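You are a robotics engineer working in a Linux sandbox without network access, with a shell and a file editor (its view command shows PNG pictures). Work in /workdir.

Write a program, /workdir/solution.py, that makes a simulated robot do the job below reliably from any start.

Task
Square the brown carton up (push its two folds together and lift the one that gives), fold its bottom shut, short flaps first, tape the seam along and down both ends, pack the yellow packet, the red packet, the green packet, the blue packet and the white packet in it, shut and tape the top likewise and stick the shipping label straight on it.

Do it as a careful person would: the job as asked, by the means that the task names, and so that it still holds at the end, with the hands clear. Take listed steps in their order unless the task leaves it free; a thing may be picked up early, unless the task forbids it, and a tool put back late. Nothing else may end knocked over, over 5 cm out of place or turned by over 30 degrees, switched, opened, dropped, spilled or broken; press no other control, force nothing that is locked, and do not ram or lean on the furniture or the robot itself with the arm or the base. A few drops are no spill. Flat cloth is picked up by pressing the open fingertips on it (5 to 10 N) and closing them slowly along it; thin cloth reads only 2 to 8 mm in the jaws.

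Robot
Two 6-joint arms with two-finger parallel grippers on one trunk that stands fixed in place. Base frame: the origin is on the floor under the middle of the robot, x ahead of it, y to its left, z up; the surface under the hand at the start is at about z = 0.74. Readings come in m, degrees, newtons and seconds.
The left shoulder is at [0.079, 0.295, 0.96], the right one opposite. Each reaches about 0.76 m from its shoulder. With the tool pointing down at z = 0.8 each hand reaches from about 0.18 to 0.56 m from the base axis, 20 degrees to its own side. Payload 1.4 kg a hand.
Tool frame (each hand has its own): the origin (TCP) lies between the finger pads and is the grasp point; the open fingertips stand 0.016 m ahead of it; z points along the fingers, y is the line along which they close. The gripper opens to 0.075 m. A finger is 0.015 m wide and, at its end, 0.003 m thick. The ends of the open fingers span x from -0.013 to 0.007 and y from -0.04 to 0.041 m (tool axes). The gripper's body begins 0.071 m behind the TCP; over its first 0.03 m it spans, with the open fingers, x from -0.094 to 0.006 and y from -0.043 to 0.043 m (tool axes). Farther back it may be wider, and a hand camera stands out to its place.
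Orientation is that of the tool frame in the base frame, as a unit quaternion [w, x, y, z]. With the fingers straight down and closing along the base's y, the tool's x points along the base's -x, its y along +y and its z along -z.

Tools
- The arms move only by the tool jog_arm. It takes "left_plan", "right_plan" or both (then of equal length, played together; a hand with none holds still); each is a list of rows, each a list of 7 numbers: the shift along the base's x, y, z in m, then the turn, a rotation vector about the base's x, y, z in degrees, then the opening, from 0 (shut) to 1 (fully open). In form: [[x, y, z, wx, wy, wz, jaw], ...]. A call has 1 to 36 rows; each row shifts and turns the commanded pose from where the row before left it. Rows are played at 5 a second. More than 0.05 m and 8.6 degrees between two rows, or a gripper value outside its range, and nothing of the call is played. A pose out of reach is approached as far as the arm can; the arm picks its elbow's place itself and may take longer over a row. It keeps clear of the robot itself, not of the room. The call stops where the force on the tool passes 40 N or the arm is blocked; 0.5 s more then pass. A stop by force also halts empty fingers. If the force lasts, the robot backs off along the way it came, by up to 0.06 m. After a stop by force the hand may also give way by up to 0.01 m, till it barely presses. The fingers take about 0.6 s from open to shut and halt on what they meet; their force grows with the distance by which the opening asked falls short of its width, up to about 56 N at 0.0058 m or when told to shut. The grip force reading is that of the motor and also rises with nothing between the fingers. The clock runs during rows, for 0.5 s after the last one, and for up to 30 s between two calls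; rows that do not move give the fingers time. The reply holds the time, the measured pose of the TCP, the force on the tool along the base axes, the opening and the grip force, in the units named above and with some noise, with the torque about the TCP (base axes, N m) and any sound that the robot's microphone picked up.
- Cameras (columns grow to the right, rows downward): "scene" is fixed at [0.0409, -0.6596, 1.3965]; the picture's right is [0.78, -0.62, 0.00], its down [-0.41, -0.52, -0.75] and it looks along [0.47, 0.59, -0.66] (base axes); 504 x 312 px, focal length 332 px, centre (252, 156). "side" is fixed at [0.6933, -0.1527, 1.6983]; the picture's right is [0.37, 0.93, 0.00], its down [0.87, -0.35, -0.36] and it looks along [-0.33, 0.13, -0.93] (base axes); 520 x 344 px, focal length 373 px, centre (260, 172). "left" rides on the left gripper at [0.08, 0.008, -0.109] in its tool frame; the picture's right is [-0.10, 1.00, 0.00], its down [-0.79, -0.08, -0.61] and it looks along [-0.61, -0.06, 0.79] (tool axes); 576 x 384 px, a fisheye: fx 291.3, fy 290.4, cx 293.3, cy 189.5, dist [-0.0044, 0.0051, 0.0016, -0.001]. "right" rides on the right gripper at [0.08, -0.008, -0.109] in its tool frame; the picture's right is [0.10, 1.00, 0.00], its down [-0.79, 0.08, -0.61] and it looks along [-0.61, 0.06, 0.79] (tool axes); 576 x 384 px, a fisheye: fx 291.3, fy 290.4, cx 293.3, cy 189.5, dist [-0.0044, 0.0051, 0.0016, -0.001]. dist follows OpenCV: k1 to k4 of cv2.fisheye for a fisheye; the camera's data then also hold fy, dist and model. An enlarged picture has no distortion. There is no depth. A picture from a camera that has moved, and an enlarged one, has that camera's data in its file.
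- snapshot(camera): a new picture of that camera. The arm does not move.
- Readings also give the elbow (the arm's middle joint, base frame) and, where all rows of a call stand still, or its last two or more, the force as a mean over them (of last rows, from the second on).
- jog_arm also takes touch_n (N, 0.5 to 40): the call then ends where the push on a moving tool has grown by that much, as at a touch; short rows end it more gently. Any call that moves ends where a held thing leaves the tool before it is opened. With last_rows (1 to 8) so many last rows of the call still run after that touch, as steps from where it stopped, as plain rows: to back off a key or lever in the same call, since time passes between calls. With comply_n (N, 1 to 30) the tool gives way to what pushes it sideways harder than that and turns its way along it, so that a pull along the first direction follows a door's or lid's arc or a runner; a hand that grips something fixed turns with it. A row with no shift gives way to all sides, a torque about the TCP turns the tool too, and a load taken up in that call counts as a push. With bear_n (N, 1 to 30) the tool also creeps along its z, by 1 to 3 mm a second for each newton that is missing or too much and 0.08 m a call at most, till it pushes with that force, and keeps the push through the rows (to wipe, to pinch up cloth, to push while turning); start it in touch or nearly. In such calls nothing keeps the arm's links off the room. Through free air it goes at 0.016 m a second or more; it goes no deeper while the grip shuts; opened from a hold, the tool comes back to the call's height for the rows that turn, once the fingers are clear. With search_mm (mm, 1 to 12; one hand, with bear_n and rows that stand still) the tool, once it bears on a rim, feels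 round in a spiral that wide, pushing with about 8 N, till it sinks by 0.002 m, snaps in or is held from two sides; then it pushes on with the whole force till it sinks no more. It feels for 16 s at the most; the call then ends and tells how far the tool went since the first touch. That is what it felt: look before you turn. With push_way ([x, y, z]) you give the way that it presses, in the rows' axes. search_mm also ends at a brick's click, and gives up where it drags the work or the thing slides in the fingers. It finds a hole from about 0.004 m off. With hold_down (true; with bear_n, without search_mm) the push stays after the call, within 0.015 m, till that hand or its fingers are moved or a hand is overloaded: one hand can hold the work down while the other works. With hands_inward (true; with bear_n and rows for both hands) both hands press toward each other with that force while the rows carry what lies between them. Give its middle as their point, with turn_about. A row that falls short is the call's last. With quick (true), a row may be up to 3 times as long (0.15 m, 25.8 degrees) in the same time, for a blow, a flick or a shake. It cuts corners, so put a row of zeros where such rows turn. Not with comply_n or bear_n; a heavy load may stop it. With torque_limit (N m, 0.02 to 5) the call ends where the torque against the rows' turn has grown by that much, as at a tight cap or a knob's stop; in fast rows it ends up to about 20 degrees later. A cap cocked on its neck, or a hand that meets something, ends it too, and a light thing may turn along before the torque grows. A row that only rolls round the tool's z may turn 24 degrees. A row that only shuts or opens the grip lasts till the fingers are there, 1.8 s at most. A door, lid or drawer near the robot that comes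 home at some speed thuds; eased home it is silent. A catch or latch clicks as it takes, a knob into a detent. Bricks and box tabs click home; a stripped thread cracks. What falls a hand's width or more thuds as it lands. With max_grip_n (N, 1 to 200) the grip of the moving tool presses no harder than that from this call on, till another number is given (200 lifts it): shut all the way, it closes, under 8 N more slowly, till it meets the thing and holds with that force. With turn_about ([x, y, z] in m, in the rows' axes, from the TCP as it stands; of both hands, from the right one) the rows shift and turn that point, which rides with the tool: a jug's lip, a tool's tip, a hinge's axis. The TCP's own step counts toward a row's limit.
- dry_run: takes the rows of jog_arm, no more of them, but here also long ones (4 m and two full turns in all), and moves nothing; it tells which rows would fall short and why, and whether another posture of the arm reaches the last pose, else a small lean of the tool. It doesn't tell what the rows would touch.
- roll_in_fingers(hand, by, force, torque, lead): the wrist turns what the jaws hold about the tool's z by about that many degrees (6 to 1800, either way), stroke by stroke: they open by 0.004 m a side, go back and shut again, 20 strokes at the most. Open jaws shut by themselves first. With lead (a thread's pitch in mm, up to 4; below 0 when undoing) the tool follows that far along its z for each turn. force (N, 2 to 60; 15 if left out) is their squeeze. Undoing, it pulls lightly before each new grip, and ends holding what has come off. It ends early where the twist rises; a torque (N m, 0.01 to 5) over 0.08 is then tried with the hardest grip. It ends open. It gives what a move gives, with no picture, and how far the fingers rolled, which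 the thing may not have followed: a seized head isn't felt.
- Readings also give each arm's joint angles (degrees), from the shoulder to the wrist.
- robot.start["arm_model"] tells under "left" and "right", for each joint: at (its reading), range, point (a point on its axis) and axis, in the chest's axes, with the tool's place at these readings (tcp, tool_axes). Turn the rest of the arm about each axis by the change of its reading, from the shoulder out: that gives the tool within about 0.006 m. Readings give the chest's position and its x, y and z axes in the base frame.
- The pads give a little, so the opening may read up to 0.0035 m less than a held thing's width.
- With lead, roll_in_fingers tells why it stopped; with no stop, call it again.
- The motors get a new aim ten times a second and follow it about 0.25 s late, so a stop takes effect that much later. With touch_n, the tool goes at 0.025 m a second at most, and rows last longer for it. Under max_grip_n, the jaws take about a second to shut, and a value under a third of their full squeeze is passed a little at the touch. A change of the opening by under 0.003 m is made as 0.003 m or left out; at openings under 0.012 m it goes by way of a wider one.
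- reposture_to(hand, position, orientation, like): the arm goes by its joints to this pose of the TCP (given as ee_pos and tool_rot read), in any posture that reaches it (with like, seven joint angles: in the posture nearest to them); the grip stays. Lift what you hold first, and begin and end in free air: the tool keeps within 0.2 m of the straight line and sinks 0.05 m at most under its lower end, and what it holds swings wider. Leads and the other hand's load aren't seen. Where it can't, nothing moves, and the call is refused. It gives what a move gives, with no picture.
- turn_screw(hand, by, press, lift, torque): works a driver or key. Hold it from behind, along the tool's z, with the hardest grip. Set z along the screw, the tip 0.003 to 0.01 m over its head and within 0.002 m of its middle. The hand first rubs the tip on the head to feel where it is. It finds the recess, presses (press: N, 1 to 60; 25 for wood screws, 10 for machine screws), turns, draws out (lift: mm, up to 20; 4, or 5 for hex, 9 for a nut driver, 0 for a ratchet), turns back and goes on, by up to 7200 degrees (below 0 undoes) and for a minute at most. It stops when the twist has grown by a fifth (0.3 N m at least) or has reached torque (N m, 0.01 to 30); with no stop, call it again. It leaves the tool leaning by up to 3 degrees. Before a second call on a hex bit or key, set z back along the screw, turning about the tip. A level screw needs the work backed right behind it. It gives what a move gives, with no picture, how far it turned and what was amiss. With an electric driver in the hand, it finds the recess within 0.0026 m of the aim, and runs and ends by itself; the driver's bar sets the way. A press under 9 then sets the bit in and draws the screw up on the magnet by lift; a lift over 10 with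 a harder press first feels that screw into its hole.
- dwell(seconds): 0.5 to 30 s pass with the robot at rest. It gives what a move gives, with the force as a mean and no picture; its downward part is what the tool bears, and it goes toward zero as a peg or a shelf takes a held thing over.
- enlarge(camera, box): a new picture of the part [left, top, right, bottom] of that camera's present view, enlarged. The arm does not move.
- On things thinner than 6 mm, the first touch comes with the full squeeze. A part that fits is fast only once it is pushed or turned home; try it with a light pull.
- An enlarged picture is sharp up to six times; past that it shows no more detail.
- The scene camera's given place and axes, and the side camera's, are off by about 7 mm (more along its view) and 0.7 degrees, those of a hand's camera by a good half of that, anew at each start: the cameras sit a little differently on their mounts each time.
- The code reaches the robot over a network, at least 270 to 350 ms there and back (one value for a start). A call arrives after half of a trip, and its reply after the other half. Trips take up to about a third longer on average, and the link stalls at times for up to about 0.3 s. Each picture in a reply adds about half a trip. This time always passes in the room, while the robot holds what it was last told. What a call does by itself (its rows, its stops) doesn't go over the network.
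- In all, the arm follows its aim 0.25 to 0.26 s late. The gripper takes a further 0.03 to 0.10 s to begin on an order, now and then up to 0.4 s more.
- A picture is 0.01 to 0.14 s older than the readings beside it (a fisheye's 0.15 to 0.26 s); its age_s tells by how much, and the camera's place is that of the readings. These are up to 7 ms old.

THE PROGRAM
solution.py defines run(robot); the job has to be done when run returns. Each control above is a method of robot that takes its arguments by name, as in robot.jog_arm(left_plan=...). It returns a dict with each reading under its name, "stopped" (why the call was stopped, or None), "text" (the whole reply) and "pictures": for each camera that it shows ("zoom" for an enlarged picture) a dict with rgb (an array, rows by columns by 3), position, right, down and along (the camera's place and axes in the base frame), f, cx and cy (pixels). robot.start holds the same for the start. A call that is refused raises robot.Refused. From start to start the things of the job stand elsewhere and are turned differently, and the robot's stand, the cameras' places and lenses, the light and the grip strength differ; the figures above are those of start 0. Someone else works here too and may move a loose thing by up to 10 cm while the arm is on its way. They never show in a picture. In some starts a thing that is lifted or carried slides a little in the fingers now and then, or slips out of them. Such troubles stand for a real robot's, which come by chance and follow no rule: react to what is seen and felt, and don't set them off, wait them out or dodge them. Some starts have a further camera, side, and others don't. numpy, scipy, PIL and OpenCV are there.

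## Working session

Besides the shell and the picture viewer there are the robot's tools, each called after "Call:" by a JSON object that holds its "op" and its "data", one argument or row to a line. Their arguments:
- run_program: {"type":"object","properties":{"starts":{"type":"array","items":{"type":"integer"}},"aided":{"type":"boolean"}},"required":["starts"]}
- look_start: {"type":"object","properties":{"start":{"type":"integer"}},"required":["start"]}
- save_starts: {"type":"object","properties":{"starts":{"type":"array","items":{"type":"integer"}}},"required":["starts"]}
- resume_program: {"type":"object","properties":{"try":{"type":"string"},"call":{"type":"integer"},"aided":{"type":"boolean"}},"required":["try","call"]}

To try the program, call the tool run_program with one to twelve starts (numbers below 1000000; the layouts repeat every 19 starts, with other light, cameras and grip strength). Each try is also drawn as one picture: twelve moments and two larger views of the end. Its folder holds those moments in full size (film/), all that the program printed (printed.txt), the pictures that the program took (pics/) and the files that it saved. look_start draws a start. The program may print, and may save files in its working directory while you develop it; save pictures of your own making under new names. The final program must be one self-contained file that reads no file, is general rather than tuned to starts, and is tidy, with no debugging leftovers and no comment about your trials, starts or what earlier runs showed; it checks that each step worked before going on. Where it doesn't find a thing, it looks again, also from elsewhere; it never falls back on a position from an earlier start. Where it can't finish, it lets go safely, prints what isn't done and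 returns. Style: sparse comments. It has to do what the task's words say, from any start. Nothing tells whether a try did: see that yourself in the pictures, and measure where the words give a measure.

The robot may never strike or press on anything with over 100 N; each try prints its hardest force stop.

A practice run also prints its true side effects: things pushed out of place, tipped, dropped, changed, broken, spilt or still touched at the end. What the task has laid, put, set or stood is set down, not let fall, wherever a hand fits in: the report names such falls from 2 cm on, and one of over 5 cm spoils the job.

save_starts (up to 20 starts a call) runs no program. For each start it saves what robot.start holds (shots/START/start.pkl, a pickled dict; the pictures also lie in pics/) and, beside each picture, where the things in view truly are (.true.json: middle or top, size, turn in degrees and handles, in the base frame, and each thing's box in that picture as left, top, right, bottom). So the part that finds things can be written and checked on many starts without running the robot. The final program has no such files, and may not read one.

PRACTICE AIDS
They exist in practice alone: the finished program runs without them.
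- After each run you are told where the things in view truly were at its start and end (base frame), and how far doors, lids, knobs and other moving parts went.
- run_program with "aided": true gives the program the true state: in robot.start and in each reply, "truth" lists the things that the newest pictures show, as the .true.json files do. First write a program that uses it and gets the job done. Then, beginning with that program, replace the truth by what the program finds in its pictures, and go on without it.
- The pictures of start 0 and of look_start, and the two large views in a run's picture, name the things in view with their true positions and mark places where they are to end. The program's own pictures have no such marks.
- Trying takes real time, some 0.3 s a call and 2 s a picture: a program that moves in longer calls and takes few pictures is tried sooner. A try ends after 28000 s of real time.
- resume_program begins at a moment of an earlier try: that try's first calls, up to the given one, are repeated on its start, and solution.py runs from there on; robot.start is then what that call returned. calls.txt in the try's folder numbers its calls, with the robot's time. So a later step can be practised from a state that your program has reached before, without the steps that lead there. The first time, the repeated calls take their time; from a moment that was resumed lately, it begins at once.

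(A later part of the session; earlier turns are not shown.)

```bash
cd /workdir; ls; cat src/arm.py
```

```text
fallback.py
last
lc
lg
m.png
mon
old
pics
runs
shots
solution.py
src
src_106
start0
states
w
from geo import *

# ---------------------------------------------------------------- kinematics

UPPER, FORE, RISE, WRIST = 0.264, 0.245, 0.06, 0.074
TCP_FROM_WRIST = vec(0.044, 0, 0.1664)
STIFFNESS = vec(1.8, 4, 4, 0.33, 0.19, 0.2)
SAG = vec(0, 0.9, 0, 1.8, 4, 0)
PLAY = vec(0, 0, 0, 0.18, 0, 0)
STROKE = 0.075
FINGERTIP = vec(0, 0, 0.016)
DOWN = tool(-Z, -X)
SHELF = Box(pose((0, 0, 0.465)), (0.33, 0.876, 0.8))

HULL_BALLS = np.array([
    [0, 0, 0.008, 0.008], [-0.008, 0, -0.01, 0.016], [-0.02, 0, -0.035, 0.03],
    [-0.02, 0.025, -0.07, 0.03], [-0.02, -0.025, -0.07, 0.03], [-0.07, 0.025, -0.07, 0.028],
    [-0.07, -0.025, -0.07, 0.028], [-0.044, 0, -0.11, 0.033], [-0.044, 0, -0.145, 0.036],
    [0.02, 0, -0.12, 0.01], [0.05, 0, -0.12, 0.01], [0.085, 0, -0.12, 0.017]])
FINGER_BALLS = np.array([[x, r, z, r] for z, r, xs in (
    (0.013, 0.0025, (0.004, -0.005)), (0.002, 0.0035, (0.003, -0.015)), (-0.011, 0.0045, (0.002, -0.012, -0.027)),
    (-0.026, 0.007, (-0.001, -0.02, -0.039)), (-0.043, 0.0095, (-0.003, -0.03, -0.057)),
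    (-0.061, 0.011, (-0.005, -0.032, -0.058, -0.083))) for x in xs])
PLATE_BALLS = np.array([[x, y, -0.08, 0.012] for x in (-0.005, -0.044, -0.083) for y in (-0.032, 0, 0.032)])
LEANS = np.array([np.eye(3)] + [rot(axis, a) for a in (2, 4, 6, 9, 12, 15, 19, 24, 30, 37, 45, 55)
                                for axis in grid(*[(-1, 0, 1)] * 3) if axis.any()])


def hand_balls(opening):
    finger = FINGER_BALLS + (0, opening / 2, 0, 0)
    return np.vstack([finger, finger * (1, -1, 1, 1), PLATE_BALLS, HULL_BALLS[7:]])


def carried(T, balls):
    p = apply(T, balls[:, :3])
    return np.concatenate([p, np.broadcast_to(balls[:, 3:], p.shape[:-1] + (1,))], -1)


def gap(A, B):
    d = norm(A[..., :, None, :3] - B[..., None, :, :3])
    return (d - A[..., :, None, 3] - B[..., None, :, 3]).min((-1, -2))


def box_gap(balls, boxes):
    out = np.ones(balls.shape[:-2])
    for box in boxes:
        out = np.minimum(out, (box.distance(balls[..., :3]) - balls[..., 3]).min(-1))
    return out


class Arm:
    """One arm; poses and joint sets may be stacked."""
    USED = [0, 1, 3, 4, 5, 6]

    def __init__(self, side, model, chest):
        self.s = SIDE[side]
        self.lo, self.hi = np.array(model['range'])[self.USED].T
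        self.base = np.array(model['point'][0]) * (1, 1, 0) + chest
        self.offset, self.shift = np.zeros(6), np.zeros(3)
        self.zeroed = self.ik(pose((0.33, -0.2 * self.s, 0.9), DOWN))[0]

    def frames(self, q):
        """Tool pose, a point on each joint and each joint's axis."""
        a = np.radians(np.asarray(q, float))[..., None]
        s, turn = self.s, self.s * a[..., 0, :]
        out, side = X * np.cos(turn) + Y * np.sin(turn), Y * np.cos(turn) - X * np.sin(turn)

        def ahead(pitch):
            return out * np.cos(pitch) - Z * np.sin(pitch)

        p1 = a[..., 1, :] - np.pi / 2
        p2 = p1 + a[..., 2, :]
        p3 = p2 + a[..., 3, :]
        shoulder = self.base + 0.02 * out
        elbow = shoulder + UPPER * ahead(p1)
        knuckle = elbow + FORE * ahead(p2) + RISE * ahead(p2 - np.pi / 2)
        wrist = knuckle + WRIST * ahead(p3)
        x0 = ahead(p3 + np.pi / 2)
        z = ahead(p3) * np.sin(a[..., 4, :]) + s * side * np.cos(a[..., 4, :])
        x = x0 * np.cos(a[..., 5, :]) + s * np.cross(z, x0) * np.sin(a[..., 5, :])
        T = np.zeros(out.shape[:-1] + (4, 4))
        T[..., :3, :3] = np.stack([x, np.cross(z, x), z], -1)
        T[..., :3, 3] = wrist + T[..., :3, :3] @ TCP_FROM_WRIST
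        T[..., 3, 3] = 1
        pts = np.stack([self.base + 0 * out, shoulder, elbow, knuckle, wrist, wrist], -2)
        return T, pts, np.stack([s * Z + 0 * out, side, side, side, s * x0, s * z], -2)

    def fk(self, q):
        return self.frames(q)[0]

    def ik(self, T):
        """Joint angles for T, and the degrees left to the nearest limit (below 0: out of reach)."""
        T = np.asarray(T)
        x, z = T[..., :3, 0], T[..., :3, 2]
        w = T[..., :3, 3] - T[..., :3, :3] @ TCP_FROM_WRIST - self.base
        turn = np.arctan2(w[..., 1], w[..., 0])
        out = X * np.cos(turn)[..., None] + Y * np.sin(turn)[..., None]
        pitch = np.arctan2(-z[..., 2], dot(z, out))
        x0 = -out * np.sin(pitch)[..., None] - Z * np.cos(pitch)[..., None]
        r = dot(w, out) - 0.02 - WRIST * np.cos(pitch)
        h = w[..., 2] + WRIST * np.sin(pitch)
        fore, kink = math.hypot(FORE, RISE), math.atan2(RISE, FORE)
        c, unshifted = (((r + out @ d) ** 2 + (h + d[2]) ** 2 - UPPER ** 2 - fore ** 2) / (2 * UPPER * fore) for d in (0 * Z, self.shift))
        bend = np.arccos(np.clip(c, -1, 1))
        j2 = np.arctan2(r, h) - np.arctan2(fore * np.sin(bend), UPPER + fore * np.cos(bend))
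        j3 = bend + kink
        q = np.degrees(np.stack([
            self.s * turn, j2, j3, wrap(pitch - j2 - j3 + np.pi / 2, 2 * np.pi),
            np.arccos(np.clip(self.s * dot(z, np.cross(Z, out)), -1, 1)),
            self.s * np.arctan2(dot(np.cross(x0, x), z), dot(x0, x))], -1))
        return q, np.minimum(self.margin(q), (0.98 - np.maximum(c, unshifted)) * 150)

    def margin(self, q):
        return np.minimum(q - self.offset - self.lo, self.hi + self.offset - q).min(-1)

    def trunk_gap(self, q, hand=HULL_BALLS):
        """Clearance from the room that the robot, going by its motors, keeps free round its pole and shelf."""
        B = self.balls(q - self.error(q), np.vstack([hand, PLATE_BALLS]))[..., 4:, :] - (*self.shift, 0)
        pole = np.hypot(B[..., 0], B[..., 1]) - 0.025
        return (np.minimum(pole, SHELF.distance(B[..., :3]) + 0.004) - B[..., 3]).min(-1)

    def reach(self, T):
        """Like ik, but what meets the trunk is out of reach."""
        q, margin = self.ik(T)
        room = self.trunk_gap(q)
        return q, np.where(room < 0, np.minimum(margin, 1000 * room), margin)

    def nearest(self, T, point=FINGERTIP, keep=5):
        """T, leaned about a point of the tool as little as it takes to be in reach."""
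        if self.reach(T)[1] >= keep:
            return T
        C = np.tile(T, (len(LEANS), 1, 1))
        C[:, :3, :3] = T[:3, :3] @ LEANS
        C[:, :3, 3] = apply(T, point) - C[:, :3, :3] @ point
        margin = self.reach(C)[1]
        first = np.argmax(margin >= min(keep, margin.max()))
        ring = slice(0, 1) if first == 0 else slice(first, first + 26 - (first - 1) % 26)
        return C[ring][margin[ring].argmax()]

    def give(self, q, point, force):
        """How far (degrees) the command has to lead q to exert this force at this point."""
        _, pts, axes = self.frames(q)
        lever = np.asarray(point)[..., None, :] - pts
        return dot(np.cross(axes, lever), np.asarray(force)[..., None, :]) / STIFFNESS

    def error(self, q):
        """How far (degrees) the joints stand from what their motors read: zero offset, sag and play."""
        lever = self.give(q, apply(self.fk(q), vec(-0.04, 0, -0.1)), -Z) * STIFFNESS
        return self.offset + SAG * lever + PLAY * np.tanh(lever / 0.005)

    def cancelling(self, offset):
        """The shift of the base that makes up for these offsets in the middle of the work space."""
        return (self.fk(self.zeroed) - self.fk(self.zeroed + offset))[:3, 3]

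    def true(self, read):
        return read + self.error(read)

    def motor(self, q, lead=0):
        return np.clip(q - self.error(q) + lead, self.lo + 0.7, self.hi - 0.7)

    def balls(self, q, hand=HULL_BALLS):
        """Spheres (x, y, z, radius) that cover the arm; the hand's come last."""
        T, p, axes = self.frames(q)
        housing = p[..., 4, :] - 0.04 * self.s * axes[..., 4, :]
        parts = []
        for a, b, radius, n in ((p[..., 1, :], p[..., 2, :], 0.042, 6), (p[..., 2, :], p[..., 3, :], 0.04, 7),
                                (housing, p[..., 4, :], 0.037, 2)):
            line = a[..., None, :] + np.linspace(0, 1, n)[:, None] * (b - a)[..., None, :]
            parts.append(np.concatenate([line, np.full(line.shape[:-1] + (1,), radius)], -1))
        return np.concatenate(parts + [carried(T, hand)], -2)
```

```bash
cd /workdir; cat src/job.py; cat src/rig.py
```

```text
from things import *

# ---------------------------------------------------------------- the job


class Job:
    def __init__(self, robot):
        self.rig = Rig(robot)
        self.room = Room(self.rig)
        self.carton, self.packets, self.tape, self.label = (
            work(self.rig, self.room) for work in (CartonWork, PacketWork, TapeWork, LabelWork))
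        self.spot, self.tours, self.sealed = None, 0, False

    def steps(self):
        packing = [(f'packing the {colour} packet', self.pack, colour) for colour in COLOURS]
        return [('looking round', self.look_round), ('laying the tape gun ready', self.ready_gun), ('making room', self.make_room),
                ('squaring the carton', self.carton.square), ('standing it up', self.stand_up),
                ('folding the bottom', self.fold), ('taping the bottom', self.seal),
                ('turning it over', self.flip), ('standing it on its bottom', self.stand_up), *packing,
                ('folding the top', self.fold), ('taping the top', self.seal),
                ('sticking the label on', self.stick_label), ('putting the tape gun back', self.tape.turn_back),
                ('clearing the hands', self.let_go)]

    def look_round(self):
        room = self.room
        pictures, self.tours = room.tour(4 * (self.tours > 0)), self.tours + 1
        room.eyes.calibrate(pictures)
        room.survey(pictures)

    def hand_sweep(self, h):
        """The spheres that this hand will pass through in squaring the carton."""
        work, flat, loose = self.carton, self.room.carton, ('gun', *COLOURS)
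        place = work.best_place(lambda c: work.squaring_ease(c, loose), flat, (flat.yaw, -80, -90), 'square the carton', loose)
        path = np.array(work.squaring(h, place, loose)[1].path())
        return self.rig.arm[h].balls(self.rig.arm[h].ik(path)[0], hand_balls(0)).reshape(-1, 4)

    def ready_gun(self):
        self.rig.park('left')
        self.tape.turn_ready(self.hand_sweep('right'))

    def make_room(self):
        room = self.room
        y = np.clip(apply(room.where['gun'], ROLL)[1] + 0.25, -0.175, -0.15)
        self.spot = Carton(np.interp(room.edge, (0.15, 0.31), (0.39, 0.42)), y, -41, standing=True)
        sweep = self.hand_sweep('left')
        sweep = sweep[sweep[:, 2] - sweep[:, 3] < TABLE + 0.06]

        def in_the_way(places, size):
            rim = apply(places, traced(rectangle(-0.5, 0.5, -0.5, 0.5, 0.5), 4) * size)
            under_hand = gap(np.concatenate([rim, 0 * rim[..., :1]], -1), sweep) < 0.012
            return under_hand | ((rim[..., 1] < y + 0.175) & (rim[..., 0] < self.spot.x + 0.23)).any(-1)

        self.packets.clear_away(in_the_way)

    def stand_up(self):
        self.carton.stand_up(self.spot)

    def flip(self):
        self.spot = replace(self.spot, x=0.435)
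        self.carton.flip(replace(self.spot, x=0.42, yaw=-75))

    def fold(self):
        room, tape = self.room, self.tape

        def ease(carton):
            return min(tape.ease(carton), self.carton.ease(carton)) if apart(carton, self.spot) < 0.06 else -1

        self.sealed = False
        if room.carton.floored:
            room.see_carton()
        if room.carton.near < 20:
            self.carton.fold_ends()
        self.carton.place_for(ease, self.spot, (-35, -40, -45), 'tape it')
        gun = room.where['gun']
        if tape.reach(gun, TAPING) < 3 or box_gap(carried(gun, GUN_BALLS), room.carton.boxes()) < 0.03:
            tape.bring(tape.rest)
        self.carton.fold_sides()

    def seal(self):
        if min(self.room.carton.near, self.room.carton.far) < 80 or 'left' in self.rig.idle:
            self.fold()
        self.tape.tape()
        self.sealed = True

    def pack(self, colour):
        self.packets.pack(colour)

    def stick_label(self):
        label = self.label
        place = label.on_carton()
        if place is None:
            label.find()
            self.carton.place_for(lambda carton: label.best_way(carton)[0], self.room.carton, (-40, -55, -70, -85), 'take the label')
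            label.lay()
            place = label.on_carton()
        require(place is not None, 'the label is not on the carton')
        label.press_on(place)

    def let_go(self):
        """Draws the hands back from what they touch, sets down what they carry and parks them."""
        rig, room = self.rig, self.room
        if room.carton and room.carton.near > 80 and not self.sealed:
            room.guesses = [replace(room.carton, near=51, far=51), room.carton]
            rig.things['carton'] = room.carton.boxes() + room.guesses[0].boxes()
        if self.tape.grasp is not None:
            self.tape.lift()
        for h in HANDS:
            if not rig.load[h].weight:
                rig.withdraw(h)
        if self.packets.held:
            self.packets.free_hand()
        if self.tape.grasp is not None:
            self.tape.free_hand()
        for h in sorted(HANDS, key=lambda h: -rig.tool(h)[2, 3]):
            rig.park(h)

    def recover(self):
        room = self.room
        self.let_go()
        if room.carton and self.spot:
            guess = (room.guesses or [room.carton])[0]
            flaps = guess.standing and (guess.near < 80 or not self.sealed)
            loose = {'shear': not guess.floored and guess.ends < 45, 'ends': flaps and guess.near < 20, 'near': flaps, 'far': flaps}
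            room.see_carton(HANDS, [name for name in loose if loose[name]])
        for name in sorted(room.missing):
            room.hunt(name)

    def attempt(self, what, step, *args, mend=None):
        """Does a step; after trouble, takes stock and tries again."""
        for turn in range(8):
            try:
                if turn:
                    (mend or self.recover)()
                step(*args)
                return True
            except Trouble as trouble:
                print(f'{what}: {trouble}')
        return False


def run(robot):
    job = Job(robot)
    steps = job.steps()
    for k, step in enumerate(steps):
        if not job.attempt(*step):
            print('Not done:', ', '.join(what for what, *_ in steps[k:]))
            job.attempt('letting go', job.let_go, mend=job.let_go)
            return
from arm import *

# ---------------------------------------------------------------- motion

NO_BALLS = np.zeros((0, 4))
PARK = {h: pose((0.27, -0.47 * SIDE[h], 1.0), DOWN) for h in HANDS}


class Press:
    """A tool pose at which a point (the fingertip if none is given) is to exert a force."""

    def __init__(self, T, force, point=None):
        self.T, self.force = T, force
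        self.point = apply(T, FINGERTIP) if point is None else point


class Load:
    """What a hand carries, in its tool frame."""

    def __init__(self, balls=NO_BALLS, weight=0.0, middle=np.zeros(3)):
        self.balls, self.weight, self.middle = balls, weight, middle


class Rig:
    """Both arms. Poses given and returned are true ones; the joints' offsets are allowed for here."""

    def __init__(self, robot):
        self.robot, self.reply = robot, robot.start
        self.arm = {h: Arm(h, self.reply['arm_model'][h], vec(*self.reply['chest position'])) for h in HANDS}
        self.sent = {h: self.read(h) for h in HANDS}
        self.unsure = {h: False for h in HANDS}
        self.jaw = {h: min(self.opening(h), STROKE) for h in HANDS}
        self.load = {h: Load() for h in HANDS}
        self.things, self.heard, self.idle = {}, [], set(HANDS)
        self.rng = np.random.default_rng(0)

    def call(self, name, **args):
        try:
            reply = getattr(self.robot, name)(**args)
        except self.robot.Refused as refusal:
            raise Trouble(f'{name} was refused: {refusal}') from None
        if 'left_ee_pos' in reply:
            self.reply = reply
        self.heard += re.findall(r'heard: (.*)', reply.get('text') or '')
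        return reply

    def read(self, h):
        w, x, y, z = self.reply[h + '_tool_rot']
        return pose(self.reply[h + '_ee_pos'] + self.arm[h].shift, Rotation.from_quat([x, y, z, w]).as_matrix())

    def correct(self, h, offset, shift):
        arm = self.arm[h]
        self.sent[h] = shifted(self.sent[h], shift - arm.shift)
        arm.base, arm.offset, arm.shift = arm.base + shift - arm.shift, offset, shift

    def joints(self, h):
        return self.arm[h].true(self.arm[h].ik(self.read(h))[0])

    def aimed(self, h):
        return self.arm[h].true(self.arm[h].ik(self.sent[h])[0])

    def tool(self, h):
        return self.arm[h].fk(self.joints(h))

    def opening(self, h):
        return self.reply[h + '_opening']

    def force(self, h):
        return vec(*self.reply[h + '_ft_force'])

    def lead(self, h, q):
        arm, load = self.arm[h], self.load[h]
        return arm.give(q, apply(arm.fk(q), load.middle), Z * load.weight) if load.weight else 0

    def command(self, h, goal):
        arm = self.arm[h]
        T = goal.T if isinstance(goal, Press) else goal
        q, margin = arm.reach(T)
        if margin < 1:
            near = arm.nearest(T, keep=1.5)
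            q, margin = arm.ik(near)
            if margin < 0 or angle(T, near) > 20:
                raise Trouble(f'the {h} hand cannot reach {T[:3, 3].round(3)}')
        lead = self.lead(h, q) + (arm.give(q, goal.point, goal.force) if isinstance(goal, Press) else 0)
        return arm.fk(arm.motor(q, lead))

    def play(self, paths, jaw=None, step=0.03, turn=7.0, hold=0, **options):
        """Plays commanded poses, the same number for each hand."""
        self.jaw.update({h: w for h, w in (jaw or {}).items() if w is not None})
        self.idle -= set(paths)
        track = {h: [self.sent[h]] for h in paths}
        for ends in zip(*paths.values()):
            legs = [(h, track[h][-1], end) for h, end in zip(paths, ends)]
            n = max(max(norm((b - a)[:3, 3]) / step, angle(a, b) / turn, 1) for _, a, b in legs)
            n = math.ceil(n - 1e-6)
            for h, a, b in legs:
                track[h] += [blend(a, b, (k + 1) / n) for k in range(n)]
        for h in track:
            track[h] += track[h][-1:] * hold
        for first in range(0, len(next(iter(track.values()))) - 1, 36):
            plans = {}
            for h, poses in track.items():
                part = poses[first:first + 37]
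                plans[h + '_plan'] = [[*map(float, (b - a)[:3, 3]), *map(float, np.degrees(logr(b[:3, :3] @ a[:3, :3].T))),
                                       float(min(1.0, self.jaw[h] / STROKE))] for a, b in zip(part, part[1:])]
                self.sent[h] = part[-1]
            reply = self.call('jog_arm', **plans, **options)
            short = re.search(r'.*out of reach.*', reply['text'])
            if reply['stopped'] or short:
                for h in HANDS:
                    self.sent[h], self.unsure[h] = self.read(h), True
                raise Trouble(reply['stopped'] or short.group())

    def move(self, h, goals, jaw=None, **options):
        goals = goals if isinstance(goals, list) else [goals]
        self.play({h: [self.command(h, g) for g in goals]}, {h: jaw}, **options)

    def move_both(self, pairs, **options):
        self.play({h: [self.command(h, pair[k]) for pair in pairs] for k, h in enumerate(HANDS)}, **options)

    def grip(self, h, jaw, force=None, hold=3):
        options = {} if force is None else {'max_grip_n': force}
        self.play({h: [self.sent[h]]}, {h: jaw}, hold=hold, **options)
        return self.opening(h)

    def settle(self, h, T, within=0.002):
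        """Takes out what the soft joints trail; for free air."""
        now = self.tool(h)
        if norm((T - now)[:3, 3]) > within:
            self.play({h: [pose(self.sent[h][:3, 3] + 0.8 * (T - now)[:3, 3], self.sent[h][:3, :3])]})

    def weigh(self, h, T):
        """Corrects the load's weight by the sag at T, reached from both sides to cancel the friction."""
        arm, load, sag = self.arm[h], self.load[h], 0
        for side in (-1, 1):
            self.move(h, [shifted(T, Z * 0.02 * side), T], step=0.01, hold=1)
            sag += (T - self.tool(h))[2, 3] / 2
        q = arm.ik(T)[0]
        load.weight *= np.clip(1 + sag / (arm.fk(q + self.lead(h, q)) - T)[2, 3], 0.6, 1.4)

    def boxes(self, ignore=()):
        return [box for name, boxes in self.things.items() if name not in ignore for box in boxes]

    def clearance(self, h, q, jaw=None, ignore=(), other=True, load=None, floor=TABLE):
        """Clearance of the arm at joints q from the table, the things, the trunk and the other arm."""
        arm, load = self.arm[h], self.load[h].balls if load is None else load
        hand = np.vstack([hand_balls(self.jaw[h] if jaw is None else jaw), load])
        hull, fine = arm.balls(q), arm.balls(q, hand)[..., 4:, :]
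        room = np.minimum(box_gap(fine, self.boxes(ignore)), (fine[..., 2] - fine[..., 3]).min(-1) - floor)
        room = np.minimum(room, arm.trunk_gap(q, np.vstack([HULL_BALLS, hand])))
        room = np.minimum(room, gap(hull[..., :3, :], hull[..., 15:, :]) - 0.025)
        if other:
            o = OTHER[h]
            theirs = self.arm[o].balls(self.aimed(o), np.vstack([HULL_BALLS, self.load[o].balls]))
            room = np.minimum(room, gap(arm.balls(q, np.vstack([HULL_BALLS, load])), theirs) - 0.02)
        return room

    def ease(self, h, poses, jaw=STROKE, ignore=(), load=NO_BALLS, floor=TABLE - 0.03):
        """The least margin along a path, or along each of several: degrees at the joints, millimetres from things."""
        q, margin = self.arm[h].ik(np.array([g.T if isinstance(g, Press) else g for g in poses]))
        ease = margin.min(-1, keepdims=True)
        within = ease[..., 0] > 0
        room = self.clearance(h, q[within], jaw, ignore, False, load, floor)
        ease[within] = np.minimum(ease[within], 1000 * room.min(-1, keepdims=True))
        return ease[..., 0]

    def route(self, h, a, b, margin, **what):
        """A list of postures from a to b with free straight joint moves between them, or None."""
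        arm, ends = self.arm[h], np.array([a, b])
        at_ends = self.clearance(h, ends, **what)

        def free(p, q):
            path = np.linspace(p, q, int(np.abs(q - p).max() / 2.5) + 2)
            allowed = (at_ends - 0.002 + 0.0006 * np.abs(path[:, None] - ends).max(-1)).min(-1)
            return (self.clearance(h, path, **what) >= np.minimum(allowed, margin)).all()

        if free(a, b):
            return [a, b]
        away = [arm.nearest(shifted(backed(T, back), Z * up)) for T in arm.fk(ends)
                for back, up in ((0.04, 0), (0.1, 0), (0, 0.04), (0, 0.09), (0, 0.15), (0, 0.22), (0.05, 0.1))]
        away, reach = arm.ik(np.array(away))
        wild = a + self.rng.uniform(0, 1, (400, 1)) * (b - a) + self.rng.normal(0, 1, (400, 6)) * (20, 25, 25, 30, 25, 25)
        wild = wild[(arm.margin(wild) > 6) & (wild[:, 2] > 35) & (np.abs(wild[:, 4] - 90) < 70)]
        wild = wild[(np.abs(arm.ik(arm.fk(wild))[0] - wild).max(-1) < 1) & (arm.fk(wild)[:, 2, 2] < 0)]
        nodes = np.vstack([ends, away[reach > 3.5], wild[self.clearance(h, wild, **what) > margin + 0.01][:70]])
        cost = norm((nodes[:, None] - nodes) * (1.5, 1.5, 1, 0.7, 0.7, 0.4)) + 8
        known = set()
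        for _ in range(400):
            before = dijkstra(cost, directed=False, indices=1, return_predecessors=True)[1]
            if before[0] < 0:
                break
            chain = [0]
            while chain[-1] != 1:
                chain.append(before[chain[-1]])
            for i, j in zip(chain, chain[1:]):
                if (i, j) not in known and not free(nodes[i], nodes[j]):
                    cost[i, j] = cost[j, i] = 0
                    break
                known.add((i, j))
            else:
                return list(nodes[chain])
        return None

    def travel(self, h, goal, jaw=None, ignore=(), step=0.045):
        """Goes round everything to a pose or a posture."""
        arm = self.arm[h]
        if goal.shape == (4, 4):
            goal, margin = arm.ik(arm.nearest(goal, keep=2))
            if margin < 0:
                raise Trouble(f'the {h} hand cannot get there')
        what = dict(jaw=self.opening(h) if jaw is None else jaw, ignore=ignore)
        o = OTHER[h]
        if o in self.idle and gap(arm.balls(np.linspace(self.joints(h), goal, 8)), self.arm[o].balls(self.aimed(o))).min() < 0.045:
            self.idle.clear()
            self.park(o)
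        for margin in (0.025, 0.01, 0.002):
            route = self.route(h, self.joints(h), goal, margin, **what)
            if route:
                break
        else:
            raise Trouble(f'no free way for the {h} hand')
        poses = [self.sent[h]] * (2 if what['jaw'] < self.opening(h) - 0.01 else 0)
        for p, q in zip(route, route[1:]):
            line = np.linspace(p, q, 60)
            line = arm.fk(arm.motor(line, self.lead(h, line)))
            last = line[0]
            for T, after in zip(line[1:], line[2:]):
                if norm((after - last)[:3, 3]) > step or angle(after, last) > 8:
                    poses.append(T)
                    last = T
            poses.append(line[-1])
        self.play({h: poses}, {h: jaw}, step=0.049, turn=8.5)
        if self.unsure[h] or norm((self.read(h) - self.sent[h])[:3, 3]) > 0.03:
            x, y, z, w = map(float, Rotation.from_matrix(self.sent[h][:3, :3]).as_quat())
            self.call('reposture_to', hand=h, position=[*map(float, self.sent[h][:3, 3] - arm.shift)],
                      orientation=[w, x, y, z], like=[*map(float, self.reply[h + '_joint angles'])])
            self.unsure[h] = False

    def travel_both(self, pair, jaws=(None, None), ignore=()):
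        goals, jaws = dict(zip(HANDS, pair)), dict(zip(HANDS, jaws))
        postures = {h: self.arm[h].ik(goals[h])[0] for h in HANDS}
        apart = {h: gap(self.arm[h].balls(postures[h]), self.arm[OTHER[h]].balls(self.aimed(OTHER[h]))) for h in HANDS}
        first = max(HANDS, key=apart.get)
        if apart[first] < 0.04:
            self.park(OTHER[first])
        self.idle.clear()
        for h in (first, OTHER[first]):
            self.travel(h, goals[h], jaws[h], ignore)

    def park(self, h):
        if norm((self.tool(h) - PARK[h])[:3, 3]) > 0.03:
            self.travel(h, PARK[h])

    def withdraw(self, h):
        """Lets go of card and backs off."""
        if self.jaw[h] == 0 and self.opening(h) > 0.0012:
            self.grip(h, min(self.opening(h) + 0.03, STROKE))
        self.load[h] = Load()
        arm, q, T = self.arm[h], self.joints(h), self.tool(h)
        if self.clearance(h, q, other=False) < 0.02:
            way = 0.05 * Z - 0.035 * T[:3, 2]
            if arm.trunk_gap(q) < 0.025:
                way[0] = max(way[0], 0.005)
            with suppress(Trouble):
                self.move(h, arm.nearest(shifted(T, way)), step=0.015)
```

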